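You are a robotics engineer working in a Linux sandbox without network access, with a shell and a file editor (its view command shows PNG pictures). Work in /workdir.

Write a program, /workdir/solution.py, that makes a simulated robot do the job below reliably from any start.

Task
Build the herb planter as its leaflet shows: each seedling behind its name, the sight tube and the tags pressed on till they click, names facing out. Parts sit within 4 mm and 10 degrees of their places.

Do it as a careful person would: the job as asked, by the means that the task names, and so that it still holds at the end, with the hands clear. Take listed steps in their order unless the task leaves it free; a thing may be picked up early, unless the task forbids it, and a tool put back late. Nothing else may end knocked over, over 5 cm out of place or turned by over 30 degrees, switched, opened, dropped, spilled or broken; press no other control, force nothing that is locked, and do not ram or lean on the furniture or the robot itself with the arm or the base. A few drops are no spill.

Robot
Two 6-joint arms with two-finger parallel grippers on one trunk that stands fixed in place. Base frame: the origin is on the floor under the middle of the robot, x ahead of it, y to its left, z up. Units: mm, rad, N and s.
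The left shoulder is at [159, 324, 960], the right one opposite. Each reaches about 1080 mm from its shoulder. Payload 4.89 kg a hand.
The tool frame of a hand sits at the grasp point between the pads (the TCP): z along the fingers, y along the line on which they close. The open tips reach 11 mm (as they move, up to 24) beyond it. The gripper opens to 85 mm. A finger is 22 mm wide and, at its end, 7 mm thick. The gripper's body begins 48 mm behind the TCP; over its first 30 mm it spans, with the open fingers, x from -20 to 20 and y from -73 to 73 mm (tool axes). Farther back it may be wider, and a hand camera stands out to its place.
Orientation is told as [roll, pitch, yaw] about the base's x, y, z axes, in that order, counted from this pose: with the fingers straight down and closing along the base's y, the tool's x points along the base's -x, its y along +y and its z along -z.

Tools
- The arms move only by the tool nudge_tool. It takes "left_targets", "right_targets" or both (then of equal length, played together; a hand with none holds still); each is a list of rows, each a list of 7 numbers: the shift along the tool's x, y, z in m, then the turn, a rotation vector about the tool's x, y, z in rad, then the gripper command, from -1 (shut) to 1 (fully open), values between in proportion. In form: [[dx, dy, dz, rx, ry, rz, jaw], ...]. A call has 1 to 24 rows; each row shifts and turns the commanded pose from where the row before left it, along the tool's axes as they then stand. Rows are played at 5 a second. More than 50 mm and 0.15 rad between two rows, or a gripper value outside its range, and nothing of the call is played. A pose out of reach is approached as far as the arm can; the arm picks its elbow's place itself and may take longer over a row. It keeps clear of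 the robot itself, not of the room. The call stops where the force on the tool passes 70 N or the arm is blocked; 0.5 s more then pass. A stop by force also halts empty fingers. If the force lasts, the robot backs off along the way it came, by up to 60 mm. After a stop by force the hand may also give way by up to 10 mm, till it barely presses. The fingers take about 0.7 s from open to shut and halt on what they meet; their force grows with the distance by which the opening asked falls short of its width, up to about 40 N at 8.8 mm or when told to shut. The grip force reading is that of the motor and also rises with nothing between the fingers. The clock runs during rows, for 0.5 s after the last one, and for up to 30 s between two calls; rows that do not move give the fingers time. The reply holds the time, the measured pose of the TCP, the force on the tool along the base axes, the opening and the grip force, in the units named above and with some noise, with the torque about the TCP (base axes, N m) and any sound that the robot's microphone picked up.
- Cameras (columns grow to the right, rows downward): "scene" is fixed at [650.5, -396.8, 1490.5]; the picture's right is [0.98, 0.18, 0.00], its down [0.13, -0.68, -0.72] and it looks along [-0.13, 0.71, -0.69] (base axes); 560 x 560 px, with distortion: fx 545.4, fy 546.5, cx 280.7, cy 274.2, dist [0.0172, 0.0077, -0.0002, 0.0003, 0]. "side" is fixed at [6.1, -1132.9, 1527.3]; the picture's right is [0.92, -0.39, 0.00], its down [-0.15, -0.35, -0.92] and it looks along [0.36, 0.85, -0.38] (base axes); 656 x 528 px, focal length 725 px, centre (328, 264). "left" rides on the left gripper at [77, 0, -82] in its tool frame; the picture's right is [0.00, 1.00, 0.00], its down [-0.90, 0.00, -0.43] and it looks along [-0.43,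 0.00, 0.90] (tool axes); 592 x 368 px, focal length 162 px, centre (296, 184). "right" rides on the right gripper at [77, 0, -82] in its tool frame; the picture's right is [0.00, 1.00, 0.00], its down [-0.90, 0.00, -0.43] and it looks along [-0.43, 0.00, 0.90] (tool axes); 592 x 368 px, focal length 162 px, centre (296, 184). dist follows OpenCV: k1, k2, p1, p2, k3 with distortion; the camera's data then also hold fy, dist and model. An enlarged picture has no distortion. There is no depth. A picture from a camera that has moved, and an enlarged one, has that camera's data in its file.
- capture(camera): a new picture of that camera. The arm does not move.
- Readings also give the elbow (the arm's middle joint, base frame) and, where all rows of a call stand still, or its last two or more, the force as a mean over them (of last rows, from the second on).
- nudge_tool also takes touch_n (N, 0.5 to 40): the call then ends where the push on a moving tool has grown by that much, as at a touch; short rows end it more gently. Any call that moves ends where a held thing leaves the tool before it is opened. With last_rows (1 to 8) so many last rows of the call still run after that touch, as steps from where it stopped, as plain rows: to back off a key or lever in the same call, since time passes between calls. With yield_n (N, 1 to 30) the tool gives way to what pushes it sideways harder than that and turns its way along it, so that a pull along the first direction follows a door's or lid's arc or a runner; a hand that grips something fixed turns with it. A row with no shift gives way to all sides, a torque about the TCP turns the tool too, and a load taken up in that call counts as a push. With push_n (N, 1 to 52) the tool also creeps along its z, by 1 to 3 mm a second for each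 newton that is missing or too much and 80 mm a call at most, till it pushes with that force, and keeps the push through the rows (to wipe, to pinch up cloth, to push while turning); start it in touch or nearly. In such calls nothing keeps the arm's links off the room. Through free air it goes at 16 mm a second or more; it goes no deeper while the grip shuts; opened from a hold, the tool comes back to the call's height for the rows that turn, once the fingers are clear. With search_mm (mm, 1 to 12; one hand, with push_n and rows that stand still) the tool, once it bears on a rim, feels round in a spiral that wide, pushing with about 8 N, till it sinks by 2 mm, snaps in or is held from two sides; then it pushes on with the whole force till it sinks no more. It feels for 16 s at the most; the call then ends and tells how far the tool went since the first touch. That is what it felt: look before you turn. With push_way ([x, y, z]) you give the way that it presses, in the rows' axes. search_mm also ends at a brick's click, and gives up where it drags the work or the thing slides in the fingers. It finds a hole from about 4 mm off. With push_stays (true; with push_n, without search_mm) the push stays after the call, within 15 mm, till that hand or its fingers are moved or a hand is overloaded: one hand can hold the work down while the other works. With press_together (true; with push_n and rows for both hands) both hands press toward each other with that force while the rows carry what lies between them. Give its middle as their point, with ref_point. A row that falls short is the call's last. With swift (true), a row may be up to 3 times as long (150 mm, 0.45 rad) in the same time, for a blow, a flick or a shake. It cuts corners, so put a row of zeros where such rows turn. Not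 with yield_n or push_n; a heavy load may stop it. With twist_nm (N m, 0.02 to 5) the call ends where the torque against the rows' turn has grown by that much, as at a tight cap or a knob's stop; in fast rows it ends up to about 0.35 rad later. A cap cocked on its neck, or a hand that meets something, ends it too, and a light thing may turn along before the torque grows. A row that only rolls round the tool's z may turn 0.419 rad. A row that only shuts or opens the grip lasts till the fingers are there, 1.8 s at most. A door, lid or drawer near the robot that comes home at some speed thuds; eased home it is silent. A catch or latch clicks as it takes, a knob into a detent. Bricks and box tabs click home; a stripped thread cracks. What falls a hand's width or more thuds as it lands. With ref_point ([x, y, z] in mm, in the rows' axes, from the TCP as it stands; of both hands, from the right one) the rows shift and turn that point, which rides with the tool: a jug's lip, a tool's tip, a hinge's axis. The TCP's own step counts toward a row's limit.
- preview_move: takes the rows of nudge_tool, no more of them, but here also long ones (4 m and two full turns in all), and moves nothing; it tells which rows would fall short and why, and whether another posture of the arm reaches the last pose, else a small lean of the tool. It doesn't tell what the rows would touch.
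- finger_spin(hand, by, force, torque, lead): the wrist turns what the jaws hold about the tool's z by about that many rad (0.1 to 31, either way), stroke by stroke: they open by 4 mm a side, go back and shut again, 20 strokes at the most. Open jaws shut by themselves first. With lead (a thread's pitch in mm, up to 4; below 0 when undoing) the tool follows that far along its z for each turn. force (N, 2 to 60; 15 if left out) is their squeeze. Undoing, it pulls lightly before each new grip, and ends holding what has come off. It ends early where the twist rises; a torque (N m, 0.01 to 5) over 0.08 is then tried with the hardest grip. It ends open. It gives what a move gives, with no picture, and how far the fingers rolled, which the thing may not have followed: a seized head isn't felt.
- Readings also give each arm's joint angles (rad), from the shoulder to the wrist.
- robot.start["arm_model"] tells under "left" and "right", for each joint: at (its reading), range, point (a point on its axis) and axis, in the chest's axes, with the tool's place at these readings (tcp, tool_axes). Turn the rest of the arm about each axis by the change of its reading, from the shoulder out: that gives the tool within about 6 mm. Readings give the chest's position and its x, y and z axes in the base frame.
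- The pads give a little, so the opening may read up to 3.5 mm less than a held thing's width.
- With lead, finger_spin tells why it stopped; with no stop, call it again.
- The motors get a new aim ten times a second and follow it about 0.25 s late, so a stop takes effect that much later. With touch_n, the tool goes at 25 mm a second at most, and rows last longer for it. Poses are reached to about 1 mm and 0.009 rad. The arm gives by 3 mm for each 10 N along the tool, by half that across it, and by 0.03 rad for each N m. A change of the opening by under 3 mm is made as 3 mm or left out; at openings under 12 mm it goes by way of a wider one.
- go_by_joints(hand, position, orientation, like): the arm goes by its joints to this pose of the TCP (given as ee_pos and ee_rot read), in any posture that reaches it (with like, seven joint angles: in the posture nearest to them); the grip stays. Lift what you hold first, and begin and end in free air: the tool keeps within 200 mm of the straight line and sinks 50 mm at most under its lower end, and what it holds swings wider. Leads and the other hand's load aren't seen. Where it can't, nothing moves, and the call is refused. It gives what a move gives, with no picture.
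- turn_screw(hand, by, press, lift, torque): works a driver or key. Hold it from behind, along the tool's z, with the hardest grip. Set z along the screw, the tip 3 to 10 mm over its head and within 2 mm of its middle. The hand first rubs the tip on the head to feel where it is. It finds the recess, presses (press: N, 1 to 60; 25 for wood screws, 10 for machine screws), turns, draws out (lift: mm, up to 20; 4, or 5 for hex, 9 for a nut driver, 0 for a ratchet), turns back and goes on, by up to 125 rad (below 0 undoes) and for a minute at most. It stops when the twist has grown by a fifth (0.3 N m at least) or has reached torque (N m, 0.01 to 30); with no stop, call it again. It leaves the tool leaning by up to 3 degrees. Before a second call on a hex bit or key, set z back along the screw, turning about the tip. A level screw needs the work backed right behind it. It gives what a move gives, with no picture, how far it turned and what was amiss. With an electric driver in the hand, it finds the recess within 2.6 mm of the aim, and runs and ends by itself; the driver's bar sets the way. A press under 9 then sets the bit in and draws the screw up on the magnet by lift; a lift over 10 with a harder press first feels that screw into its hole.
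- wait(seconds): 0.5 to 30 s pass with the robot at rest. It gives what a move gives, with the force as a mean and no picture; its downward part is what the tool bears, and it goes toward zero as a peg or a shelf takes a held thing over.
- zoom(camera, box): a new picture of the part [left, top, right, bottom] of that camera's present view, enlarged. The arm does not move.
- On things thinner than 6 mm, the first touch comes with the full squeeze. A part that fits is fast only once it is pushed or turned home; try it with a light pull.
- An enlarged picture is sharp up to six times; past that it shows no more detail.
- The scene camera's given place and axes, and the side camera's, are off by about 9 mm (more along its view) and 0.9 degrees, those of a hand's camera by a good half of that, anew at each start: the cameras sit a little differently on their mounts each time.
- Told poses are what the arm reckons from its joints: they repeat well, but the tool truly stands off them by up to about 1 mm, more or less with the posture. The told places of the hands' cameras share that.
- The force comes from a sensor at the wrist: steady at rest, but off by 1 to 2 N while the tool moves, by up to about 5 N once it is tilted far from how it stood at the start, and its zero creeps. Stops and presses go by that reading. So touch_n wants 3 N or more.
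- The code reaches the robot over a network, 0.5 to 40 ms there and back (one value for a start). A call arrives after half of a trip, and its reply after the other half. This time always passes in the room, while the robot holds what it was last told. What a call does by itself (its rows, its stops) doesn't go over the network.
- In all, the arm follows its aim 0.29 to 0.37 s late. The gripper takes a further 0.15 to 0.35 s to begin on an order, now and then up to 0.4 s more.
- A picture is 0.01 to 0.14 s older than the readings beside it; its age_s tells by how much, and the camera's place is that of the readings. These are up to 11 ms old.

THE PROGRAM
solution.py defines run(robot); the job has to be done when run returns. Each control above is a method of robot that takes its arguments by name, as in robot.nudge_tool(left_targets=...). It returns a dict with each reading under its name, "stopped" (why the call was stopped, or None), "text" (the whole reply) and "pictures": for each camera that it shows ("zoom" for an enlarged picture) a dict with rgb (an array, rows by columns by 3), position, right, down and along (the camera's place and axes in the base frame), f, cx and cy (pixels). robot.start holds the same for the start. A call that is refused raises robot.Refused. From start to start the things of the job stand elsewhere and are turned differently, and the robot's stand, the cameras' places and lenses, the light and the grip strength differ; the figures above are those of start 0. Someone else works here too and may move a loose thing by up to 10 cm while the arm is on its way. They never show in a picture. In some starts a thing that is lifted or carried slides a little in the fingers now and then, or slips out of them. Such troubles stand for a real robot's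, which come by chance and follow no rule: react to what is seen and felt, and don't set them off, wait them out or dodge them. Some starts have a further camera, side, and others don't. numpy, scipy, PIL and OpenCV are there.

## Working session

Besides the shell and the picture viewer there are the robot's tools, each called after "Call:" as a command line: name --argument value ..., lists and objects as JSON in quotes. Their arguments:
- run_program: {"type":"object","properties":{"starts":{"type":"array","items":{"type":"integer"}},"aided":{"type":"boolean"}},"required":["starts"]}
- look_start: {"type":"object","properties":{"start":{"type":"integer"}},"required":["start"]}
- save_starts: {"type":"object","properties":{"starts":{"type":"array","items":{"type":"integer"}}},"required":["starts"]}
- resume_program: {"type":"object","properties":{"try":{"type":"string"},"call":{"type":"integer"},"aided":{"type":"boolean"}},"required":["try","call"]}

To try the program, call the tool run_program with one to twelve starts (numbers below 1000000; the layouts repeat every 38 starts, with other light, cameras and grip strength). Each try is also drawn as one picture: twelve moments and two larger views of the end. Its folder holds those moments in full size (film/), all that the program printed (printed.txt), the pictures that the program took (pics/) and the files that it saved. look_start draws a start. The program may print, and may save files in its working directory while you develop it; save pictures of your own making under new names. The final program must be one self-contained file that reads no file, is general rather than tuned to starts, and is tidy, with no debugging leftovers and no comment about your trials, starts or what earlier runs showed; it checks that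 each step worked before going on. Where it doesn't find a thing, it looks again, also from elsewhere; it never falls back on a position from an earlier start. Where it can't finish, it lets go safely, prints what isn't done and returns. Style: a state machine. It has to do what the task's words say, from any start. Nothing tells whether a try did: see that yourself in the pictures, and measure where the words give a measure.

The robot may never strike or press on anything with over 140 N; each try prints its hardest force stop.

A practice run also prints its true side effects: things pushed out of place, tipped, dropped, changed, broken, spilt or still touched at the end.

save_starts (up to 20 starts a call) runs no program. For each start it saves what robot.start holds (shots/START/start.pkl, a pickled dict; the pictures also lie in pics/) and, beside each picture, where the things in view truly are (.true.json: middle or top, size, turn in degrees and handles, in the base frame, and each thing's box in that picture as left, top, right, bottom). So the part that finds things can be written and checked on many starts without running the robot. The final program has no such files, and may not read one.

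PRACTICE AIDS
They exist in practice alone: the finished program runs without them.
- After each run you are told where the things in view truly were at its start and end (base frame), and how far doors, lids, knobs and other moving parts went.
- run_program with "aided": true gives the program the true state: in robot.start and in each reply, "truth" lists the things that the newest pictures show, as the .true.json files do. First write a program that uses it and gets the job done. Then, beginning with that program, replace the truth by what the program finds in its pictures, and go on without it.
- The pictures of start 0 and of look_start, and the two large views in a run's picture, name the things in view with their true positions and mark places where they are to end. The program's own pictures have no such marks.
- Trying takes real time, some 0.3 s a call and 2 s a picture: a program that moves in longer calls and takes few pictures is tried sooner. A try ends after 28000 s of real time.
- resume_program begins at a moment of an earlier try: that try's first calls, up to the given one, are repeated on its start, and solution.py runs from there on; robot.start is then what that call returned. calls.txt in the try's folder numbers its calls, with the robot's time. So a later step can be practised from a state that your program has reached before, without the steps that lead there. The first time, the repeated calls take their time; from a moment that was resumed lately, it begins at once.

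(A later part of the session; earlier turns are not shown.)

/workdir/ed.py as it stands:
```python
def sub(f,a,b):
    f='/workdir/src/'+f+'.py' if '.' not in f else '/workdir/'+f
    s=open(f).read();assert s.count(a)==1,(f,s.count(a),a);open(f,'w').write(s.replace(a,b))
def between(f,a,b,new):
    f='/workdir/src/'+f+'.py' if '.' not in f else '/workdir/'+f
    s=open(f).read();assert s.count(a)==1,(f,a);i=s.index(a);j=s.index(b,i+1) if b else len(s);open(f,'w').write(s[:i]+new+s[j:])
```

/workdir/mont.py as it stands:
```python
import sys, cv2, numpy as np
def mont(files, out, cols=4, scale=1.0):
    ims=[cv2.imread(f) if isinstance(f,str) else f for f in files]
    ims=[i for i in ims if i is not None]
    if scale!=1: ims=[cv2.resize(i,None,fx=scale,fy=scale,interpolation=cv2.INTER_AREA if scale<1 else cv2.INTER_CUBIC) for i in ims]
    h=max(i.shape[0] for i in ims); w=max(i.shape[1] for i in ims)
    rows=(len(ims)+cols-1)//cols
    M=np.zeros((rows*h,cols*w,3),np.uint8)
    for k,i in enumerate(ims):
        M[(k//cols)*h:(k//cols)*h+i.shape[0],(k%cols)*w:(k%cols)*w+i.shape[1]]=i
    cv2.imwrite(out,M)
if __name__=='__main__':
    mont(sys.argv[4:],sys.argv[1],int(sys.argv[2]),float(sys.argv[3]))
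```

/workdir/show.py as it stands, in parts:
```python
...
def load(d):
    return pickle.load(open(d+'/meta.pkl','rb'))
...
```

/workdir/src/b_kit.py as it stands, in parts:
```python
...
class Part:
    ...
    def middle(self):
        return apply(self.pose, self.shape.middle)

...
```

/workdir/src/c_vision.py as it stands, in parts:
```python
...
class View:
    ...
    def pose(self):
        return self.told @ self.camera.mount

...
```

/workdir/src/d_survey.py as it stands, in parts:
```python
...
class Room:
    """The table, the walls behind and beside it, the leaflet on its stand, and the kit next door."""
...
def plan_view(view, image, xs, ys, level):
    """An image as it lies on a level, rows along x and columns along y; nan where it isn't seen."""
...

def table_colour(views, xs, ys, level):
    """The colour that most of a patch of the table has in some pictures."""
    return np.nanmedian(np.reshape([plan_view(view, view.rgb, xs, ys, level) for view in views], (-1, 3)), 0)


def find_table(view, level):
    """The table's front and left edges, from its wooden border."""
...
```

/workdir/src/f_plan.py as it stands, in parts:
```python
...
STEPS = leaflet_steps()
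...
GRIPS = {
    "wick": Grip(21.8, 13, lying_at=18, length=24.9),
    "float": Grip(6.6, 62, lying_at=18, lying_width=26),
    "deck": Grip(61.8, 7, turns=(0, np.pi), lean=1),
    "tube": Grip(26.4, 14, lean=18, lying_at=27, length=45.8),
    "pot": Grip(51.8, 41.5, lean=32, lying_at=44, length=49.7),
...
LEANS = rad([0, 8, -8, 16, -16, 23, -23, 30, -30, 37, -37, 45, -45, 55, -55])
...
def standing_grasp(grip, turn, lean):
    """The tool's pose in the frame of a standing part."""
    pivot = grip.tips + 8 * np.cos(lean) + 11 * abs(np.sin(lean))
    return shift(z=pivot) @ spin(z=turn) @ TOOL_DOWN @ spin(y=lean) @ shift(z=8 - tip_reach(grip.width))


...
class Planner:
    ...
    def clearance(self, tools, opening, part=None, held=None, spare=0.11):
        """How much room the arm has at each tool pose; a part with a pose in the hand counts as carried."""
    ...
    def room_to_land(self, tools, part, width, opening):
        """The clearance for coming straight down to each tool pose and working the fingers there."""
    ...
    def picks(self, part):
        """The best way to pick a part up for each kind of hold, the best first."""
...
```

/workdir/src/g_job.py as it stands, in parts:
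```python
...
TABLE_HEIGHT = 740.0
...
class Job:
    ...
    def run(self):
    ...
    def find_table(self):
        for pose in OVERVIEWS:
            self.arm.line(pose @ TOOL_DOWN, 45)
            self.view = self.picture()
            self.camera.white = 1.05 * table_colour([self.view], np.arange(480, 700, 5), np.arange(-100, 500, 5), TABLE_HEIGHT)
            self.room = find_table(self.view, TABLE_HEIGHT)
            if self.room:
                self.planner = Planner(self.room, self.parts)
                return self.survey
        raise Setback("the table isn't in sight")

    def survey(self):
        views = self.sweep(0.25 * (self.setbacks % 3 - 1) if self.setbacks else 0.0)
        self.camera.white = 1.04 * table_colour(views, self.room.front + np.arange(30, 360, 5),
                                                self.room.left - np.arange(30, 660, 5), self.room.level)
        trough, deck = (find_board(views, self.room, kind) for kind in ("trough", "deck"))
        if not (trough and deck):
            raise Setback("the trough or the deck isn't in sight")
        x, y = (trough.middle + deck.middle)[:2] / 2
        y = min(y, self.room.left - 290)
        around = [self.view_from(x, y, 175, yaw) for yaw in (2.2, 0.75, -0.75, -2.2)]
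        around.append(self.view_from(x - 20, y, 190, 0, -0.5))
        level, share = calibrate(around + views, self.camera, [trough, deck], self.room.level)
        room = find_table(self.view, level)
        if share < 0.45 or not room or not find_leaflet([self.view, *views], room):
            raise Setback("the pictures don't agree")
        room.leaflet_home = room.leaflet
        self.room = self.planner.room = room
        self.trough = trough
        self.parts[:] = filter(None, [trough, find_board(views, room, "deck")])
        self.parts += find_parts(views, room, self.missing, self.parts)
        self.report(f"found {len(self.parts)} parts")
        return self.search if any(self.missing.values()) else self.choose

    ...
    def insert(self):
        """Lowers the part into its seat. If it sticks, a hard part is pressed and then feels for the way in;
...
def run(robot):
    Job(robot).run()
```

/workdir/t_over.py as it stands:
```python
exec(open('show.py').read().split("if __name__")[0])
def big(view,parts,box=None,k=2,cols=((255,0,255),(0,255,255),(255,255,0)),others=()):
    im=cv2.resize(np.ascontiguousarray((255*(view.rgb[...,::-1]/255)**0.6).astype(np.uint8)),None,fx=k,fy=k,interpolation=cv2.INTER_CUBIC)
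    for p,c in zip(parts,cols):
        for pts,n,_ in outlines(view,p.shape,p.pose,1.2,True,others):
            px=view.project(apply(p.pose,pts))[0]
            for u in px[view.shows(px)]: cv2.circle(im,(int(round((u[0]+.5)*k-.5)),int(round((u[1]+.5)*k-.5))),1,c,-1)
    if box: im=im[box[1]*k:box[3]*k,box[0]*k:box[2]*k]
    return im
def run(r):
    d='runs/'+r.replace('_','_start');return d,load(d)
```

```bash
cd /workdir && cat dev.py drops.py truth.py t_sv.py show.py ed.py sm.sh sd.sh
```

```text
import pickle, time, traceback
LOG=None
def angle_between(a,b): return float(np.arccos(np.clip(np.dot(a,b),-1,1)))
def P(*a): print(*a,file=LOG,flush=True)
class Spy:
    """records everything that the robot returns"""
    def __init__(s,robot): s.r=robot;s.start=robot.start;s.Refused=robot.Refused;s.truth=[];s.n=0;s.pics=0;s.job=None;s.meta=[]
    def __getattr__(s,name):
        f=getattr(s.r,name)
        def call(**kw):
            r=f(**kw);s.n+=1
            if name in('capture','zoom'):
                s.truth=r.get('truth') or [];p=list(r['pictures'].values())[-1] if name=='capture' else r['pictures']['zoom'];j=s.job
                cv2.imwrite('p%03d.png'%s.pics,p['rgb'][...,::-1])
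                s.meta.append(dict(pic={k:v for k,v in p.items() if k!='rgb'},width=j.arm.width,truth=s.truth,call=s.n,state=j.now,mount=j.camera.mount,white=j.camera.white,
                    parts=[(q.kind,q.pose) for q in j.parts],held=j.held,tool=j.arm.tool(),room=j.room and (j.room.front,j.room.left,j.room.level,j.room.leaflet),
                    part=j.parts.index(j.move.part) if isinstance(j.move,Move) and j.move.part in j.parts else None,seated={STEPS.index(k):j.parts.index(q) for k,q in j.seated.items()}))
                s.pics+=1
            elif name=='nudge_tool':
                ex=[l for l in r['text'].split('\n') if l.startswith(('heard','the left','the right'))]
                if r['stopped'] or ex or 'push_n' in kw:
                    st=(r['stopped'] or '').replace('the force on the tool changed by as much as was asked','TOUCH').split(': ',1)[-1].split('; the comm')[0]
                    j=s.job;z=''
                    if j.held is not None and j.move.goal is not None:
                        T=shift(*r['left_ee_pos']);T[:3,:3]=Rotation.from_euler('xyz',r['left_ee_rot']).as_matrix()
                        z='off %s'%((T@TOOL_DOWN@j.held)[:3,3]-j.move.goal[:3,3]).round(1)
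                    P('     #%d'%s.n,{k:v for k,v in kw.items() if k in('touch_n','push_n','search_mm')},st,ex,z,'F',r['left_contact_force'],'w',r['left_opening'])
            return r
        return call
def err(spy,part):
    c=[true_part(t) for t in spy.truth if kind_of(t['name'])==part.kind]
    if not c: return ''
    q=min(c,key=lambda q:np.linalg.norm(q.middle-part.middle));s='err %s'%(part.middle-q.middle).round(1)
    if not part.shape.round or not part.upright: s+=' a%.1f'%np.degrees(angle_between(part.pose[:3,0 if part.upright else 2],q.pose[:3,0 if part.upright else 2]))
    return s
_track,_in_hand,_lettering=track,in_hand,lettering
def track(views,part,others,*a,**k):
    b=part.middle;ok=_track(views,part,others,*a,**k)
    if (len(views)==1 or not ok) and SPY.job.now!='inspect': P('     p%d track'%(SPY.pics-1),part.kind,'%.2f'%part.score,'moved',(part.middle-b).round(1),err(SPY,part))
    return ok
def in_hand(view,part,held,others):
    h=_in_hand(view,part,held,others)
    if h is None: P('     p%d in_hand NONE %.2f'%(SPY.pics-1,part.score),err(SPY,Part(part.kind,view.tool@held)))
    else: P('     p%d in_hand %.2f d'%(SPY.pics-1,part.score),(apply(h,part.shape.middle)-apply(held,part.shape.middle)).round(1),np.degrees(rotation_vector(h@inverse(held))).round(1),'y%.1f w%.1f'%(apply(h,part.shape.middle)[1],view.opening),err(SPY,Part(part.kind,view.tool@h)))
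    return h
def lettering(view,tag,o):
    r=_lettering(view,tag,o);P('     lettering',r);return r
class DevJob(Job):
    now='start'
    def report(s,text):
        P('** %.0f s'%s.arm.reading['time'],text)
        import sys
        e=sys.exc_info()[1]
        if e is not None and not isinstance(e,Setback): P(traceback.format_exc())
_next=Planner.next_move
def _nm(s,*a):
    t=time.process_time();m=_next(s,*a);t='cpu %.1f'%(time.process_time()-t)
    if isinstance(m,Move):
        G=m.part.pose@m.grasp;D=m.goal@m.grasp
        P('  plan #%d'%SPY.n,m.part.kind,m.part.middle[:2].round(),'final' if m.final else 'stage','tilt %.0f>%.0f open %.0f merit %.1f'%(np.degrees(np.arccos(min(1,-G[2,2]))),np.degrees(np.arccos(min(1,-D[2,2]))),m.opening,m.merit),t)
    elif m: P('  plan #%d shove %.0f'%(SPY.n,m.way),t)
    return m
Planner.next_move=_nm
_hidden=hidden
def hidden(view,part,others):
    h=_hidden(view,part,others)
    if SPY.job.now!='inspect': P('     hidden?',part.kind,h)
    return h
def _wrap(name):
    f=getattr(Job,name)
    def g(s,*a):
        s.now=name;r=f(s,*a)
        if name=='survey':
            P('  room',s.room.front,s.room.left,'%.1f'%s.room.level,s.room.leaflet[:2,3].round(1),'%.1f'%np.degrees(heading(s.room.leaflet[:3,0])),'mount',s.camera.mount[:3,3].round(1),(100*rotation_vector(s.camera.mount)).round(2),'missing',[k for k,v in s.missing.items() if v])
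        if name=='slide_leaflet': P('  leaflet at',(inverse(s.room.leaflet_home)@s.room.leaflet)[:2,3].round(1),'%.1f'%np.degrees(heading(s.room.leaflet[:3,0])),'way %.0f'%s.move.way)
        if name=='inspect' and hasattr(s,'inspected'): P('  inspect',' '.join(k[:4]+':'+''.join('+' if a else 'h' if h else '-' for a,h in v) for k,v in s.inspected))
        if name=='insert' and r==s.carry: P('** miss',s.step.kind)
        return r
    g.__name__=name;setattr(DevJob,name,g)
SNAP={}
def _choose(s):
    SNAP[SPY.n]=dict(parts=[(q.kind,q.pose) for q in s.parts],room=(s.room.front,s.room.left,s.room.level,s.room.leaflet),mount=s.camera.mount,white=s.camera.white,
        seated={STEPS.index(k):s.parts.index(q) for k,q in s.seated.items()},opening=s.arm.opening,home=s.room.leaflet_home)
    return Job.choose(s)
_choose.__name__='choose';DevJob.choose=_choose
def _park(s):
    import os
    if s.arm.reading['time']<1: return Job.park(s)
    d,n=open('/workdir/resume.txt').read().split();m=pickle.load(open('/workdir/runs/%s/snap.pkl'%d,'rb'))[int(n)];SPY.n=int(n)
    s.room=Room(*m['room'][:3]);s.room.leaflet=m['room'][3];s.room.leaflet_home=m.get('home',s.room.leaflet);s.parts[:]=[Part(*p) for p in m['parts']];s.trough=s.parts[0];s.planner=Planner(s.room,s.parts)
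    s.camera.mount,s.camera.white,s.arm.opening=m['mount'],m['white'],m['opening'];s.seated={STEPS[k]:s.parts[i] for k,i in m['seated'].items()}
    return s.choose
_park.__name__='park';DevJob.park=_park
_plug=plug_shows
def plug_shows(view,p,others):
    ok=_plug(view,p,others);SPY.job.now=='inspect' or P('     plug %.2f'%p.score,foliage([view],p).round(2),err(SPY,p));return ok
for _n in 'survey search approach grasp carry aim insert set_down release recover finish read_tag slide_leaflet put_back search_seat search_closely'.split(): _wrap(_n)
_ff=find_fallen
def find_fallen(views,room,kind,place,others):
    t=time.process_time();p=_ff(views,room,kind,place,others)
    P('  fallen? p%d..%d'%(SPY.pics-len(views),SPY.pics-1),kind,place[:2].round(),p and '%.2f at %s tilt %.0f %s'%(p.score,p.middle.round(),np.degrees(np.arccos(p.pose[2,2])),err(SPY,p)),'cpu %.0f'%(time.process_time()-t));return p
_fp=find_parts
def find_parts(views,room,wanted,fixed):
    r=_fp(views,room,wanted,fixed)
    if SPY.job.now=='search': P('  sweep',[k for k,v in wanted.items() if v],[(p.kind,round(p.score,2),p.middle.round().tolist()) for p in r])
    return r
def run(robot):
    global LOG,SPY
    LOG=open('log.txt','w');SPY=Spy(robot);job=SPY.job=DevJob(SPY);t0=time.time()
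    try: job.run()
    except Exception: P(traceback.format_exc());print('CRASH')
    pickle.dump(SNAP,open('snap.pkl','wb'));pickle.dump(SPY.meta,open('meta.pkl','wb'))
    print('done',len(job.seated),'real %.0f cpu %.0f'%(time.time()-t0,time.process_time()))
DROPS=None
def _travel(s,goal,opening=None):
    global DROPS
    if DROPS is None:
        rng=np.random.default_rng(int(abs(SPY.start['pictures']['scene']['position'][0]*1000))+SEED)
        DROPS={int(k):(1.0 if rng.random()<.4 else rng.uniform(.55,.95)) for k in rng.choice(15,5,replace=False)}
    k=STEPS.index(s.step) if s.todo else -1
    if s.held is not None and s.now=='carry' and s.move.final and k in DROPS:
        f=DROPS.pop(k);arm=s.arm
        poses=s.planner.route(arm.tool(),goal,arm.width,s.move.part,s.held)
        n=len(poses) if f==1 else max(2,int(f*len(poses)))
        was=arm.opening
        arm.play(poses[:n-2]);arm.opening=min(85,s.move.width+10);arm.play(poses[n-2:n]+[poses[n-1]]*4)
        at=apply(inverse(s.trough.pose),apply(arm.tool()@s.held,s.move.part.shape.middle))
        P('** DROP',s.move.part.kind,'%.2f'%f,at.round());arm.grip(0)
        s.check_hold()
    return Job.travel(s,goal,opening)
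DevJob.travel=_travel
SEED=0
def kind_of(n):
    for k in ('trough','deck','wick','float','tube','pot','basil','coriander','chive'):
        if k in n: return k
    for k in ('purple','green','yellow'):
        if k in n and 'tag' in n: return k+' tag'
def true_part(t):
    k=kind_of(t['name'])
    if k is None: return None
    c=np.array(t['centre'],float);R=spin(z=rad(t['yaw']));m=SHAPES[k].middle
    if k=='trough': return Part(k,shift(*c)@R@shift(0,16.5,-32))
    if t['tilt']>45:
        if k in TAGS: return Part(k,shift(*c)@R@spin(x=rad(t['tilt']))@shift(z=-17))
        return Part(k,shift(*c)@R@spin(y=rad(t['tilt']))@shift(*-m))
    if k in TAGS or k=='deck' or True:
        h={'basil':51,'coriander':51,'chive':51,'float':42.5,'wick':12.5,'pot':25,'tube':23,'deck':11.1}.get(k,17)
        return Part(k,shift(c[0],c[1],c[2]-h)@R)
# offline survey on recorded pictures: python3 t_sv.py 021 020 ...
import sys,time
from multiprocessing import Pool
exec(open('show.py').read().split("if __name__")[0])
class FakeArm:
    reading={'time':0}
    def line(s,*a,**k): pass
def one(d):
    M=load(d);j=Job.__new__(Job);j.camera=Camera();j.arm=FakeArm();j.parts=[];j.seated={};j.setbacks=0;j.report=lambda t:None
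    it=iter(range(len(M)))
    j.picture=lambda *a:view_of(d,M,next(it),j.camera);j.view_from=lambda *a:j.picture()
    T={}
    for m in M[:14]:
        for t in m['truth']:
            p=true_part(t)
            if p: T[(t['name'],tuple(np.round(np.array(t['centre'])/10)))]=p
    try: j.find_table();j.survey()
    except Exception as e: return d[5:]+' '+repr(e)+' '+str(j.camera.white.round())
    bad=[];low=[]
    for p in j.parts:
        e=min([np.linalg.norm(p.middle-q.middle) for q in T.values() if q.kind==p.kind],default=99)
        if e>4.5: bad.append((p.kind,int(e),round(float(p.score),2)))
        elif p.score<.62: low.append((p.kind,round(float(p.score),2)))
    return ' '.join(map(str,(d[5:],(j.room.front,j.room.left)==tuple(M[min(20,len(M)-1)]['room'][:2]),(j.camera.white/M[1]['white']).round(2),'missing',[k for k,v in j.missing.items() if v],'bad',bad,'low',low)))
if __name__=='__main__':
    ds={}
    for r in sys.argv[1:]:
        for d in sorted(glob.glob('runs/'+r+'*')): ds.setdefault(d.split('start')[1],d)
    with Pool(2) as p:
        for l in p.imap(one,list(ds.values())): print(l,flush=True)
# python3 show.py RUN i j k ... [cols=3] [scale=1] [raw]: pictures with the known parts drawn
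import glob,pickle,sys
for f in sorted(glob.glob('src/[a-g]_*.py')): exec(open(f).read())
exec(open('truth.py').read())
from mont import mont
def load(d):
    return pickle.load(open(d+'/meta.pkl','rb'))
def view_of(d,M,i,cam=None):
    m=M[i]
    if cam is None: cam=Camera();cam.mount=m['mount'];cam.white=m['white']
    return View({**m['pic'],'rgb':cv2.imread(d+'/p%03d.png'%i)[...,::-1]},cam,m['width'])
def parts_of(m):
    ps=[Part(k,T) for k,T in m['parts']]
    if m['held'] is not None and m['part'] is not None: ps[m['part']].pose=m['tool']@m['held']
    return ps
def draw(view,parts,text='',sp=1.5):
    im=np.ascontiguousarray(view.rgb[...,::-1].astype(np.uint8))
    for p in parts:
        if apply(inverse(view.pose),p.middle)[2]<20: continue
        for pts,n,c in outlines(view,p.shape,p.pose,sp,True,[q for q in parts if q is not p]):
            px=view.project(apply(p.pose,pts))[0]
            for u in px[view.shows(px)]: im[int(round(u[1])),int(round(u[0]))]=(255,0,255)
    cv2.putText(im,text,(4,16),0,.55,(255,255,0),1)
    return im
if __name__=='__main__':
    d=glob.glob('runs/'+sys.argv[1]+'*')[0] if not sys.argv[1].count('_') else 'runs/'+sys.argv[1].replace('_','_start');M=load(d);o=dict(a.split('=') for a in sys.argv[2:] if '=' in a)
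    ims=[]
    for i in [int(a) for a in sys.argv[2:] if a.isdigit()]:
        ps=parts_of(M[i])
        if 'raw' in sys.argv: ps=[]
        ims.append(draw(view_of(d,M,i),ps,'%d %s'%(i,M[i]['state'])))
    mont(ims,'v/a.png',int(o.get('cols',3)),float(o.get('scale',1)))
def sub(f,a,b):
    f='/workdir/src/'+f+'.py' if '.' not in f else '/workdir/'+f
    s=open(f).read();assert s.count(a)==1,(f,s.count(a),a);open(f,'w').write(s.replace(a,b))
def between(f,a,b,new):
    f='/workdir/src/'+f+'.py' if '.' not in f else '/workdir/'+f
    s=open(f).read();assert s.count(a)==1,(f,a);i=s.index(a);j=s.index(b,i+1) if b else len(s);open(f,'w').write(s[:i]+new+s[j:])
# summary of a run: sm.sh 018
for d in runs/$1_start*; do echo "== $d $(grep -ac 'is in place' $d/log.txt)"; grep -a '^\*\*\|leaflet at\|inspect\|Traceback\|Error\|shove' $d/log.txt | grep -av 'is in place\|found 16' | cut -c1-170 | head -${2:-10}; done
# drop summary: sd.sh 021 [n]
for d in runs/$1_start$3*; do echo "== $d $(grep -ac 'is in place' $d/log.txt)"; grep -a '^\*\*\|fallen\|  sweep\|Error' $d/log.txt | grep -av 'found 16\|None cpu' | sed 's/setback in //' | cut -c1-150 | head -${2:-14}; done
```

```bash
cd /workdir && grep -n -B2 -A6 "white" src_019b/d_survey.py | head -60; cat t_col.py; ls runs | tr '\n' ' '
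```

```text
64-
65-def find_table(view, level):
66:    """The table's front and left edges from its wooden border; also sets the camera's white."""
67-    top = plan_view(view, view.rgb, np.arange(480, 700, 5), np.arange(-100, 500, 5), level)
68:    view.camera.white = np.nanpercentile(top.reshape(-1, 3), 65, axis=0)
69-    xs, ys = np.arange(200, 900, 2.0), np.arange(-200, 950, 2.0)
70-    wood = np.nan_to_num(plan_view(view, view.tint("wood"), xs, ys, level))
71-    pale = np.nan_to_num(plan_view(view, view.tint("pale"), xs, ys, level))
72-    ahead = (ys > -100) & (ys < 480)
73-    border, inside = wood[:, ahead].mean(1), pale[:, ahead].mean(1)
74-    rows = range(8, len(xs) - 130)
--
174-            zone = view.cover([crown]) > 0
175-            green = (view.tint("green") > 0.5).astype(np.uint8)
176:            lit = green & (view.rgb[..., 1] > 0.5 * view.camera.white[1])
177-            shares.append([view.tint("purple")[zone].mean(), green[zone].mean(), lit[zone].mean()])
178-    return np.median(shares, 0) if shares else np.zeros(3)
179-
180-
181-SEEDS = {"wick": (13, 10), "tube": (20, 4), "float": (50, 3), "pot": (35, 8), "seedling": (28, 12), "tag": (12, 3)}
182-
import sys
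exec(open('show.py').read().split("if __name__")[0])
seen=set()
for d in sorted(glob.glob('runs/021_start*'))+sorted(glob.glob('runs/020_start*'))+sorted(glob.glob('runs/019_start*'))+sorted(glob.glob('runs/018_start*')):
    n=d.split('start')[1]
    if n in seen: continue
    seen.add(n)
    M=load(d);cam=Camera();cam.white=M[1]['white'];cam.mount=M[min(20,len(M)-1)]['mount']
    views=[view_of(d,M,i,cam) for i in range(1,9)]
    room=Room(*M[1]['room'][:3]);room.leaflet=M[min(20,len(M)-1)]['room'][3]
    T={}
    for m in M[:9]:
        for t in m['truth']:
            p=true_part(t)
            if p: T[(t['name'],tuple(np.round(np.array(t['centre'])/10)))]=p
    ps=list(T.values());tr=[p for p in ps if p.kind=='trough'][0]
    A=[];B=[]
    for v in views:
        r,g,b=v.log.transpose(2,0,1);f=np.stack([r-g,b-g,np.log(np.exp(v.log).mean(2))],-1)
        px=np.argwhere(np.ones(r.shape))[::7,::-1].astype(float);ix=px.astype(int)
        G=v.ground(px,740);cov=v.cover([apply(p.pose,q.vertices) for p in ps for q in p.shape.pieces],8)
        ok=v.shows(px)&room.holds(G,35)&(cov[ix[:,1],ix[:,0]]==0)&(G[:,0]<room.front+370)&(G[:,1]>room.left-660)
        A.append(f[ix[ok,1],ix[ok,0]])
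        c=cv2.erode(v.cover([apply(tr.pose,q.vertices) for q in tr.shape.pieces]),np.ones((9,9)))&(1-v.cover([apply(p.pose,q.vertices) for p in ps if p is not tr for q in p.shape.pieces],3))
        ok=v.shows(px)&(c[ix[:,1],ix[:,0]]>0);B.append(f[ix[ok,1],ix[ok,0]])
    A=np.vstack(A);B=np.vstack(B);q=lambda a,p:np.percentile(a,p).round(2)
    print(n.rjust(2),cam.white.round(),'table r',q(A[:,0],[1,50,99]),'b',q(A[:,1],[1,50,99]),'l',q(A[:,2],[1,50,99]),'trough r',q(B[:,0],[50,90,97]))
002_start1 004_start4 005_start4 006_start4 007_start0 007_start1 007_start10 007_start14 007_start15 007_start18 007_start21 007_start23 007_start27 007_start31 007_start5 007_start7 008_start1 009_start1 009_start15 010_start7 011_start31 011_start7 012_start2 012_start3 012_start31 012_start7 013_start0 013_start1 013_start31 013_start4 013_start6 013_start7 013_start8 013_start9 014_start1 014_start13 014_start17 014_start19 014_start26 014_start31 014_start32 014_start33 014_start34 014_start35 014_start6 014_start7 015_start35 016_start35 017_start35 018_start1 018_start13 018_start35 019_start14 019_start15 019_start19 019_start2 019_start30 019_start32 019_start33 019_start34 019_start36 019_start6 019_start7 019_start8 020_start0 020_start14 020_start2 020_start3 020_start30 020_start32 020_start33 020_start34 020_start36 020_start6 020_start7 020_start8 021_start10 021_start11 021_start12 021_start16 021_start17 021_start18 021_start20 021_start21 021_start22 021_start4 021_start5 021_start9 
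```

```bash
cd /workdir && cat > /tmp/e5.py <<'EOF'
import sys;sys.path.insert(0,'/workdir')
from ed import *
between('d_survey','def table_colour(','    xs, ys = np.arange(200, 900, 2.0)','''def find_table(view, level):
    """The table's front and left edges from its wooden border; also sets the camera's white."""
    top = plan_view(view, view.rgb, np.arange(480, 700, 5), np.arange(-100, 500, 5), level)
    view.camera.white = np.nanpercentile(top.reshape(-1, 3), 65, axis=0)
''')
sub('g_job','''            self.camera.white = 1.05 * table_colour([self.view], np.arange(480, 700, 5), np.arange(-100, 500, 5), TABLE_HEIGHT)
''','')
sub('g_job','''        self.camera.white = 1.04 * table_colour(views, self.room.front + np.arange(30, 360, 5),
                                                self.room.left - np.arange(30, 660, 5), self.room.level)
''','')
EOF
python3 /tmp/e5.py; time OMP_NUM_THREADS=1 python3 t_sv.py 021 020 019 018 2>&1 | cut -c1-220; python3 t_col.py 2>&1 | cut -c1-200
```

```text
021_start10 True [1. 1. 1.] missing [] bad [] low [('basil', 0.62)]
021_start11 True [1. 1. 1.] missing [] bad [] low []
021_start12 False [1. 1. 1.] missing [] bad [] low [('yellow tag', 0.56)]
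021_start16 True [1. 1. 1.] missing [] bad [] low [('wick', 0.59), ('wick', 0.56)]
021_start17 True [1. 1. 1.] missing [] bad [] low []
021_start18 True [1. 1. 1.] missing ['wick'] bad [] low [('tube', 0.57)]
021_start20 True [1. 1. 1.] missing [] bad [] low [('purple tag', 0.56), ('wick', 0.53), ('wick', 0.51)]
021_start21 True [1.01 1.   1.  ] missing [] bad [] low []
021_start22 True [1. 1. 1.] missing ['yellow tag'] bad [] low [('wick', 0.6), ('tube', 0.55)]
021_start4 True [1.   1.   1.01] missing [] bad [] low [('yellow tag', 0.56), ('wick', 0.51)]
021_start5 True [1.   1.   0.99] missing [] bad [] low [('wick', 0.57)]
021_start9 True [1.   1.01 1.01] missing [] bad [('wick', 248, 0.53)] low [('yellow tag', 0.46)]
020_start0 True [1. 1. 1.] missing [] bad [] low [('yellow tag', 0.55)]
020_start14 True [1. 1. 1.] missing [] bad [] low [('wick', 0.53)]
020_start2 True [1. 1. 1.] missing [] bad [] low [('green tag', 0.58), ('purple tag', 0.58), ('wick', 0.49)]
020_start3 True [1.   1.   1.01] missing [] bad [] low [('purple tag', 0.62), ('wick', 0.43)]
020_start30 True [1.   1.   1.01] missing [] bad [] low []
020_start32 True [0.99 0.99 0.98] missing ['wick'] bad [] low []
020_start33 True [1.01 1.01 1.01] missing [] bad [] low [('chive', 0.6)]
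020_start34 True [1.   1.01 1.  ] missing [] bad [] low [('float', 0.59), ('green tag', 0.56)]
020_start36 True [1. 1. 1.] missing [] bad [] low []
020_start6 True [1.   1.   0.99] missing [] bad [] low [('yellow tag', 0.55)]
020_start7 True [1.01 1.01 1.01] missing [] bad [] low []
020_start8 True [1.   0.99 0.99] missing [] bad [] low [('wick', 0.55)]
019_start15 True [1. 1. 1.] missing [] bad [] low [('tube', 0.62)]
019_start19 True [1. 1. 1.] missing [] bad [] low [('basil', 0.61), ('tube', 0.56)]
018_start1 True [1.   1.   0.99] missing [] bad [] low []
018_start13 True [1. 1. 1.] missing [] bad [] low [('wick', 0.57), ('float', 0.53), ('wick', 0.44)]
018_start35 True [1. 1. 1.] missing [] bad [] low [('float', 0.57), ('wick', 0.57), ('yellow tag', 0.44)]
Still running in the background as job /tmp/bash_jobs.1000/ca538e1a29d6 (pid 7797).
real	9m39.805s
user	18m41.743s
sys	0m1.134s
```

```bash
cd /workdir && cat /tmp/bash_jobs.1000/ca538e1a29d6/stdout | tail -30 | cut -c1-200; head -30 runs/021_start9/log.txt | cut -c1-200; python3 show.py 021_9 1 2 3 4 5 6 cols=3 raw
```

```text
018_start35 True [1. 1. 1.] missing [] bad [] low [('float', 0.57), ('wick', 0.57), ('yellow tag', 0.44)]
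10 [184. 164. 126.] table r [-0.02  0.02  0.14] b [-0.1  -0.    0.12] l [-0.9  -0.13  0.08] trough r [-0.42 -0.08 -0.01]
11 [201. 172. 130.] table r [-0.03  0.01  0.14] b [-0.09  0.01  0.14] l [-0.76 -0.07  0.2 ] trough r [-0.41 -0.09 -0.01]
12 [150. 119.  82.] table r [-0.09 -0.04  0.05] b [-0.04  0.03  0.19] l [-0.73  0.04  0.28] trough r [-0.53 -0.15 -0.07]
16 [211. 172. 117.] table r [-0.08 -0.05  0.07] b [-0.15  0.07  0.21] l [-0.67 -0.    0.2 ] trough r [-0.49 -0.14 -0.08]
17 [167. 139.  98.] table r [-0.06 -0.03  0.06] b [-0.06  0.03  0.19] l [-0.72 -0.02  0.16] trough r [-0.55 -0.18 -0.06]
18 [193. 162. 122.] table r [-0.02  0.03  0.14] b [-0.08 -0.02  0.11] l [-0.81 -0.14  0.15] trough r [-0.43 -0.09 -0.  ]
20 [199. 160. 111.] table r [-0.09 -0.04  0.06] b [-0.05  0.05  0.19] l [-0.58  0.07  0.26] trough r [-0.5  -0.15 -0.07]
21 [173. 151. 110.] table r [-0.04  0.    0.11] b [-0.09  0.01  0.16] l [-0.68  0.02  0.27] trough r [-0.45 -0.1  -0.03]
22 [204. 176. 125.] table r [-0.04  0.02  0.19] b [-0.36  0.03  0.19] l [-0.75 -0.12  0.17] trough r [-0.46 -0.08 -0.03]
 4 [170. 147. 103.] table r [-0.07 -0.03  0.15] b [-0.3   0.05  0.21] l [-0.63  0.11  0.36] trough r [-0.46 -0.12 -0.07]
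 5 [147. 121.  83.] table r [-0.08 -0.04  0.17] b [-0.34  0.04  0.23] l [-0.68  0.06  0.31] trough r [-0.55 -0.17 -0.09]
 9 [184. 150. 110.] table r [-0.07 -0.03  0.09] b [-0.04  0.03  0.15] l [-0.59  0.04  0.24] trough r [-0.48 -0.14 -0.06]
 0 [190. 161. 120.] table r [-0.02  0.02  0.11] b [-0.09 -0.01  0.1 ] l [-0.73 -0.09  0.19] trough r [-0.33 -0.07 -0.01]
14 [179. 147. 112.] table r [-0.06 -0.02  0.11] b [-0.07  0.01  0.11] l [-0.84 -0.04  0.16] trough r [-0.43 -0.11 -0.05]
 2 [240. 202. 147.] table r [-0.04 -0.01  0.09] b [-0.09  0.03  0.18] l [-0.61 -0.06  0.09] trough r [-0.47 -0.12 -0.04]
 3 [165. 135.  93.] table r [-0.08 -0.03  0.07] b [-0.07  0.05  0.21] l [-0.66  0.05  0.29] trough r [-0.51 -0.15 -0.07]
30 [162. 135.  99.] table r [-0.06 -0.01  0.09] b [-0.06  0.02  0.16] l [-0.66  0.08  0.33] trough r [-0.49 -0.14 -0.07]
32 [205. 179. 131.] table r [-0.03  0.02  0.14] b [-0.15 -0.    0.15] l [-0.64 -0.1   0.19] trough r [-0.45 -0.09 -0.03]
33 [205. 170. 126.] table r [-0.04 -0.    0.1 ] b [-0.06  0.01  0.14] l [-0.86 -0.1   0.14] trough r [-0.41 -0.1  -0.02]
34 [178. 159. 118.] table r [-0.06 -0.02  0.09] b [-0.14  0.02  0.13] l [-0.66  0.04  0.25] trough r [-0.47 -0.13 -0.06]
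36 [190. 159. 114.] table r [-0.05 -0.01  0.08] b [-0.05  0.01  0.15] l [-0.69 -0.05  0.16] trough r [-0.45 -0.12 -0.04]
 6 [183. 160. 117.] table r [-0.03  0.02  0.2 ] b [-0.36 -0.    0.16] l [-0.7  -0.11  0.14] trough r [-0.45 -0.09 -0.02]
 7 [144. 119.  80.] table r [-0.07 -0.03  0.05] b [-0.08  0.03  0.18] l [-0.71  0.06  0.34] trough r [-0.49 -0.14 -0.08]
 8 [186. 159. 116.] table r [-0.04  0.01  0.11] b [-0.08  0.01  0.16] l [-0.92 -0.07  0.14] trough r [-0.41 -0.09 -0.03]
15 [220. 188. 135.] table r [-0.06 -0.01  0.17] b [-0.33  0.01  0.18] l [-0.77 -0.07  0.16] trough r [-0.47 -0.13 -0.06]
19 [197. 169. 131.] table r [-0.02  0.03  0.15] b [-0.09 -0.03  0.08] l [-0.84 -0.1   0.16] trough r [-0.38 -0.06  0.  ]
 1 [163. 143. 103.] table r [-0.05 -0.01  0.1 ] b [-0.07  0.01  0.15] l [-0.79  0.01  0.27] trough r [-0.46 -0.11 -0.05]
13 [193. 152. 101.] table r [-0.09 -0.03  0.06] b [-0.03  0.06  0.21] l [-0.73 -0.01  0.26] trough r [-0.49 -0.14 -0.07]
35 [186. 162. 115.] table r [-0.07 -0.01  0.11] b [-0.23  0.03  0.2 ] l [-0.64 -0.07  0.19] trough r [-0.5  -0.12 -0.06]
** 103 s found 16 parts
  room 343.0 682.0 741.2 [752.3 306.4] -0.0 mount [1.6 0.6 1.5] [-0.19  0.18 -0.64] missing []
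  plan #82 wick [413. 414.] final tilt 0>0 open 44 merit 8.0 cpu 1.2
     p14 track wick 0.96 moved [-0.1  0.2  0. ] err [-0.3 -0.8  0.7]
     p15 track wick 0.97 moved [-0.3 -0.1 -0. ] err [-0.6 -0.9  0.7]
     #96 {} the held thing left the tool []  F [-0.1, 1.3, 0.2] w 21.7
     p16 in_hand 0.98 d [-0.  -0.2 -0.3] [ 0.  -0.2 -0. ] y-0.2 w19.6 err [0.5 0.  0.4]
     p17 in_hand 0.89 d [ 0.  -0.1  0. ] [ 0. -0.  0.] y-0.2 w19.6 err [ 0.1 -0.2  0.6]
     p18 track trough 0.85 moved [0.1 0.2 0. ] err [ 0.5 -0.6  1.2] a0.4
     #114 {'touch_n': 4} TOUCH [] off [ 0.3  0.1 -0.3] F [-0.6, 0.9, 0.7] w 19.6
     p19 track wick 0.88 moved [ 0.  -0.4 -0.4] err [ 0.5 -1.   1.1]
** 182 s the wick is in place
  plan #118 wick [426. 647.] final tilt 16>16 open 44 merit 5.5 cpu 0.4
     p20 track wick 0.95 moved [-0.1  0.2 -0. ] err [-0.3 -0.4  0.7]
     p21 track wick 0.92 moved [0.4 0.2 0. ] err [ 0.1 -0.2  0.7]
     p22 in_hand 0.82 d [-0.2 -0.2 -0.5] [ 0.  -0.2 -0. ] y-0.2 w19.6 err [-0.4 -0.8  1.4]
     p23 in_hand 0.98 d [-0. -0.  0.] [ 0.  -0.2 -0. ] y-0.2 w19.6 err [-0.1 -0.8  1.5]
     p24 track trough 0.98 moved [-0.1 -0.4 -0. ] err [ 0.5 -0.9  1.2] a0.4
     #149 {'touch_n': 4} TOUCH [] off [-0.2 -0.  -0.3] F [-0.1, 1.3, 0.9] w 19.6
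     p25 track wick 0.96 moved [-0.8 -0.1  0.1] err [-1.1  0.   1.6]
** 234 s the wick is in place
** 234 s setback in choose: no way to take the wick
  sweep [] []
** 292 s setback in choose: no way to take the wick
  sweep [] []
** 360 s setback in choose: no way to take the wick
  sweep [] []
** 427 s setback in choose: no way to take the wick
  sweep [] []
** 493 s setback in choose: no way to take the wick
```

View /workdir/v/a.png

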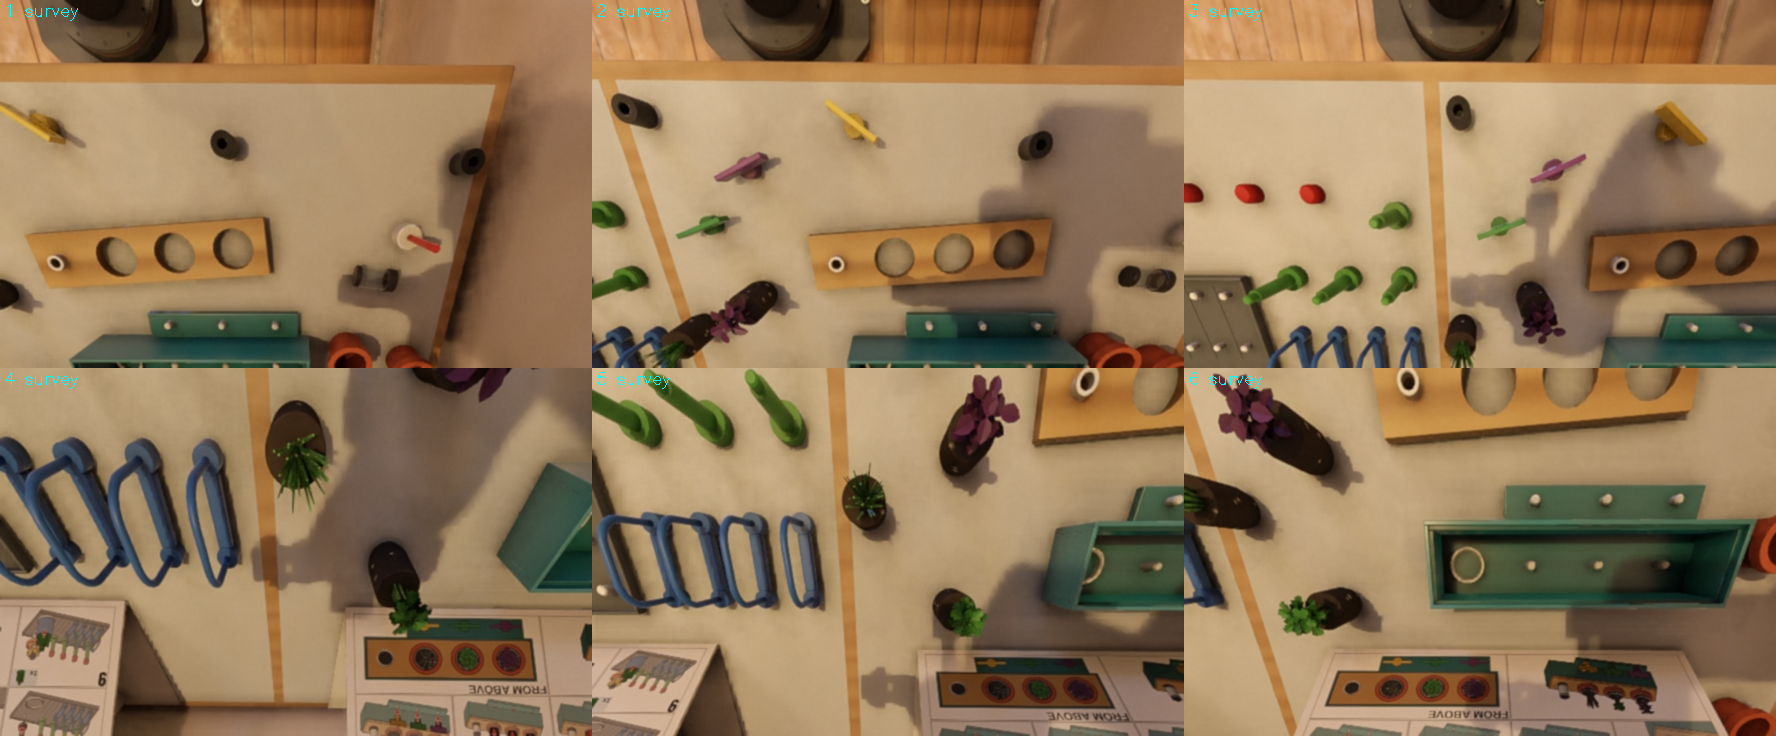

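```bash
cd /workdir && cat t_clut.py | head -50; cat > snap.py <<'EOF'
# helpers: planner from a snapshot
exec(open('show.py').read().split("if __name__")[0])
def snap(run,n=None):
    S=pickle.load(open('runs/%s/snap.pkl'%run.replace('_','_start'),'rb'));m=S[max(S) if n is None else n]
    room=Room(*m['room'][:3]);room.leaflet=m['room'][3];room.leaflet_home=m['home'];parts=[Part(*p) for p in m['parts']]
    seated={STEPS[k]:parts[i] for k,i in m['seated'].items()};step=[s for s in STEPS if s not in seated][0]
    loose=[p for p in parts[1:] if p not in seated.values()]
    return Planner(room,parts),step,loose,[p for p in loose if p.kind==step.kind]
def tell(p): return (p.kind,p.middle.round().tolist(),round(float(np.degrees(np.arccos(np.clip(p.pose[2,2],-1,1))))))
EOF
python3 - <<'EOF'
exec(open('/workdir/snap.py').read())
pl,step,loose,w=snap('021_9')
print([tell(p) for p in w])
p=w[0]
print(pl.room.front,pl.room.left)
g=GRIPS['wick']
for lean in LEANS[:7]:
    tools=np.array([p.pose@standing_grasp(g,t,lean) for t in np.arange(12)*np.pi/6])
    print(round(np.degrees(lean)),pl.clearance(tools,21.8,p).round(0),pl.room_to_land(tools,p,21.8,35).round(0))
print(pl.picks(p))
EOF
```

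```text
exec(open('t_over.py').read())
def scene(r,i=None):
    d,M=run(r);m=M[len(M)-1 if i is None else i]
    room=Room(*m['room'][:3]);room.leaflet=m['room'][3]
    return d,M,m,room
def why(pl,tool,part,opening):
    q=joints_for(tool)
    if not np.isfinite(q).all(): return 'IK'
    b=hand_balls(round(opening));pts=apply(tool,b[:,:3]);m,r=arm_balls(q);m=m[0];out={}
    for nm,P,R in(('hand',pts,b[:,3]),('arm',m,r+4)):
        loc=apply(inverse(pl.room.leaflet),P)
        out[nm+'wall']=(pl.room.left+12-P[:,1]-R).min();out[nm+'sheet']=(SHEET.distance(apply(inverse(SHEET_SLOPE),loc))-R).min()
        out[nm+'mount']=(np.hypot(np.maximum(P[:,0]-215,0),np.maximum(P[:,2]-810,0))-R).min();out[nm+'table']=(P[:,2]-740-1.2*R).min()+3
        out[nm+'room']=(pl.room.distance(P)-R).min()
        for p in pl.parts:
            if p is not part: out[nm+p.kind]=min(out.get(nm+p.kind,99),(p.gap(P)-R).min())
    out['own']=np.linalg.norm(m[15:,:2]-ARM_BASE[:2],axis=1).min()-215
    return ' '.join('%s%.0f'%kv for kv in out.items() if kv[1]<2)
[('wick', [642.0, 513.0, 752.0], 90)]
343.0 682.0
0 [-99. -99. -99. -99. -99. -99. -99. -99. -99. -99. -99. -99.] [-99. -99. -99. -99. -99. -99. -99. -99. -99. -99. -99. -99.]
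8 [-99. -99. -99. -99. -99. -99. -99. -99. -99. -99. -99. -99.] [-99. -99. -99. -99. -99. -99. -99. -99. -99. -99. -99. -99.]
-8 [-99. -99. -99. -99. -99. -99. -99. -99. -99. -99. -99. -99.] [-99. -99. -99. -99. -99. -99. -99. -99. -99. -99. -99. -99.]
16 [-99. -99. -99. -99. -32. -99. -99. -99. -99. -99. -99. -99.] [-99. -99. -99. -99. -32. -99. -99. -99. -99. -99. -99. -99.]
-16 [-99. -99. -99. -99. -99. -99. -99. -99. -99. -38. -32. -99.] [-99. -99. -99. -99. -99. -99. -99. -99. -99. -38. -32. -99.]
23 [-99. -99. -53. -99. -52. -46. -99. -99. -99. -99. -99. -99.] [-99. -99. -53. -99. -52. -46. -99. -99. -99. -99. -99. -99.]
-23 [-99. -99. -99. -99. -99. -99. -99. -99. -53. -44. -52. -46.] [-99. -99. -99. -99. -99. -99. -99. -99. -53. -44. -52. -46.]
[]
```

```bash
cd /workdir && python3 - <<'EOF'
exec(open('/workdir/snap.py').read())
S=pickle.load(open('runs/021_start9/snap.pkl','rb'))
for n in S:
    pl,step,loose,w=snap('021_9',n);print(n,[tell(p) for p in w])
print(tell(pl.parts[0]))
M=load('runs/021_start9')
print({(t['name'],tuple(np.round(t['centre']))) for m in M[:14] for t in m['truth'] if 'wick' in t['name']})
EOF
tail -22 runs/021_start9/log.txt | cut -c1-200; for s in 18 22; do head -12 runs/021_start$s/log.txt | cut -c1-200; done
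```

```text
82 [('wick', [413.0, 414.0, 754.0], 0), ('wick', [426.0, 647.0, 754.0], 0), ('wick', [641.0, 513.0, 752.0], 90)]
118 [('wick', [426.0, 647.0, 754.0], 0), ('wick', [641.0, 513.0, 752.0], 90)]
153 [('wick', [641.0, 513.0, 752.0], 90)]
202 [('wick', [643.0, 513.0, 752.0], 90)]
251 [('wick', [641.0, 511.0, 752.0], 90)]
300 [('wick', [642.0, 513.0, 752.0], 90)]
349 [('wick', [642.0, 513.0, 752.0], 90)]
398 [('wick', [641.0, 511.0, 752.0], 90)]
447 [('wick', [642.0, 513.0, 752.0], 90)]
496 [('wick', [642.0, 513.0, 752.0], 90)]
('trough', [658.0, 364.0, 773.0], 0)
{('felt wick', (np.float64(413.0), np.float64(415.0), np.float64(753.0))), ('felt wick', (np.float64(388.0), np.float64(44.0), np.float64(753.0))), ('felt wick', (np.float64(426.0), np.float64(648.0), np.float64(753.0)))}
     p22 in_hand 0.82 d [-0.2 -0.2 -0.5] [ 0.  -0.2 -0. ] y-0.2 w19.6 err [-0.4 -0.8  1.4]
     p23 in_hand 0.98 d [-0. -0.  0.] [ 0.  -0.2 -0. ] y-0.2 w19.6 err [-0.1 -0.8  1.5]
     p24 track trough 0.98 moved [-0.1 -0.4 -0. ] err [ 0.5 -0.9  1.2] a0.4
     #149 {'touch_n': 4} TOUCH [] off [-0.2 -0.  -0.3] F [-0.1, 1.3, 0.9] w 19.6
     p25 track wick 0.96 moved [-0.8 -0.1  0.1] err [-1.1  0.   1.6]
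** 234 s the wick is in place
** 234 s setback in choose: no way to take the wick
  sweep [] []
** 292 s setback in choose: no way to take the wick
  sweep [] []
** 360 s setback in choose: no way to take the wick
  sweep [] []
** 427 s setback in choose: no way to take the wick
  sweep [] []
** 493 s setback in choose: no way to take the wick
  sweep [] []
** 561 s setback in choose: no way to take the wick
  sweep [] []
** 628 s setback in choose: no way to take the wick
  sweep [] []
** 694 s setback in choose: no way to take the wick
** 694 s not done: wick, float, deck, tube, pot, pot, pot, basil, coriander, chive, purple tag, green tag, yellow tag
** 102 s found 15 parts
  room 445.0 682.0 740.6 [845.8 342.9] 2.2 mount [-6.7  3.6  7. ] [-0.32 -0.36  0.51] missing ['wick']
  sweep ['wick'] []
     p22 track wick 0.25 moved [0. 0. 0.] err [ 112.9 -205.1    7.9]
     p22 track trough 0.77 moved [-0.4  0.4 -0. ] err [0.4 0.9 0.6] a0.3
     p22 track wick 0.25 moved [0. 0. 0.] err [ 112.6 -204.7    7.9]
     p23 track wick 0.15 moved [0. 0. 0.] err [ 112.6 -204.7    7.9]
     p23 track trough 0.68 moved [ 0.4 -0.6  0. ] err [0.8 0.3 0.6] a0.5
     p23 track wick 0.15 moved [0. 0. 0.] err [ 112.9 -205.3    7.9]
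     p24 track wick 0.29 moved [0. 0. 0.] err [ 112.9 -205.3    7.9]
     p24 track trough 0.69 moved [ 0.1  0.1 -0. ] err [0.9 0.4 0.6] a1.1
     p24 track wick 0.29 moved [0. 0. 0.] err [ 112.4 -205.2    7.9]
** 103 s found 15 parts
  room 383.0 732.0 739.7 [782.1 385.3] -1.9 mount [ 1.5 -1.2 -5.5] [-0.25  0.05  0.97] missing ['yellow tag']
  sweep ['yellow tag'] [('yellow tag', np.float64(0.46), [450.0, 429.0, 757.0])]
  fallen? p22..25 yellow tag [450. 429.] 0.72 at [450. 429. 757.] tilt 0 err [-0.1  0.  -0.4] a179.7 cpu 13
  plan #155 wick [482. 359.] final tilt 0>0 open 44 merit 8.0 cpu 2.0
     p26 track wick 0.95 moved [0.2 0.2 0. ] err [-0.4  0.5 -0.8]
     p27 track wick 0.96 moved [-0.1  0.4  0. ] err [-0.5  1.  -0.8]
     p28 in_hand 0.92 d [-0.  -0.2 -0.6] [ 0.  -0.1 -0. ] y-0.2 w19.6 err [ 0.4  0.  -0.9]
     p29 in_hand 0.94 d [ 0.  -0.   0.1] [0. 0. 0.] y-0.2 w19.6 err [-0.1  0.5 -0.3]
     p30 track trough 0.87 moved [-0.4  0.1  0. ] err [-0.7  0.6 -0.3] a0.0
     #186 {'touch_n': 4} TOUCH [] off [ 0.1  0.1 -0.7] F [-0.2, 0.0, 0.1] w 19.6
     p31 track wick 0.93 moved [-0.2  0.1 -0.6] err [-0.2 -0.  -0.6]
```

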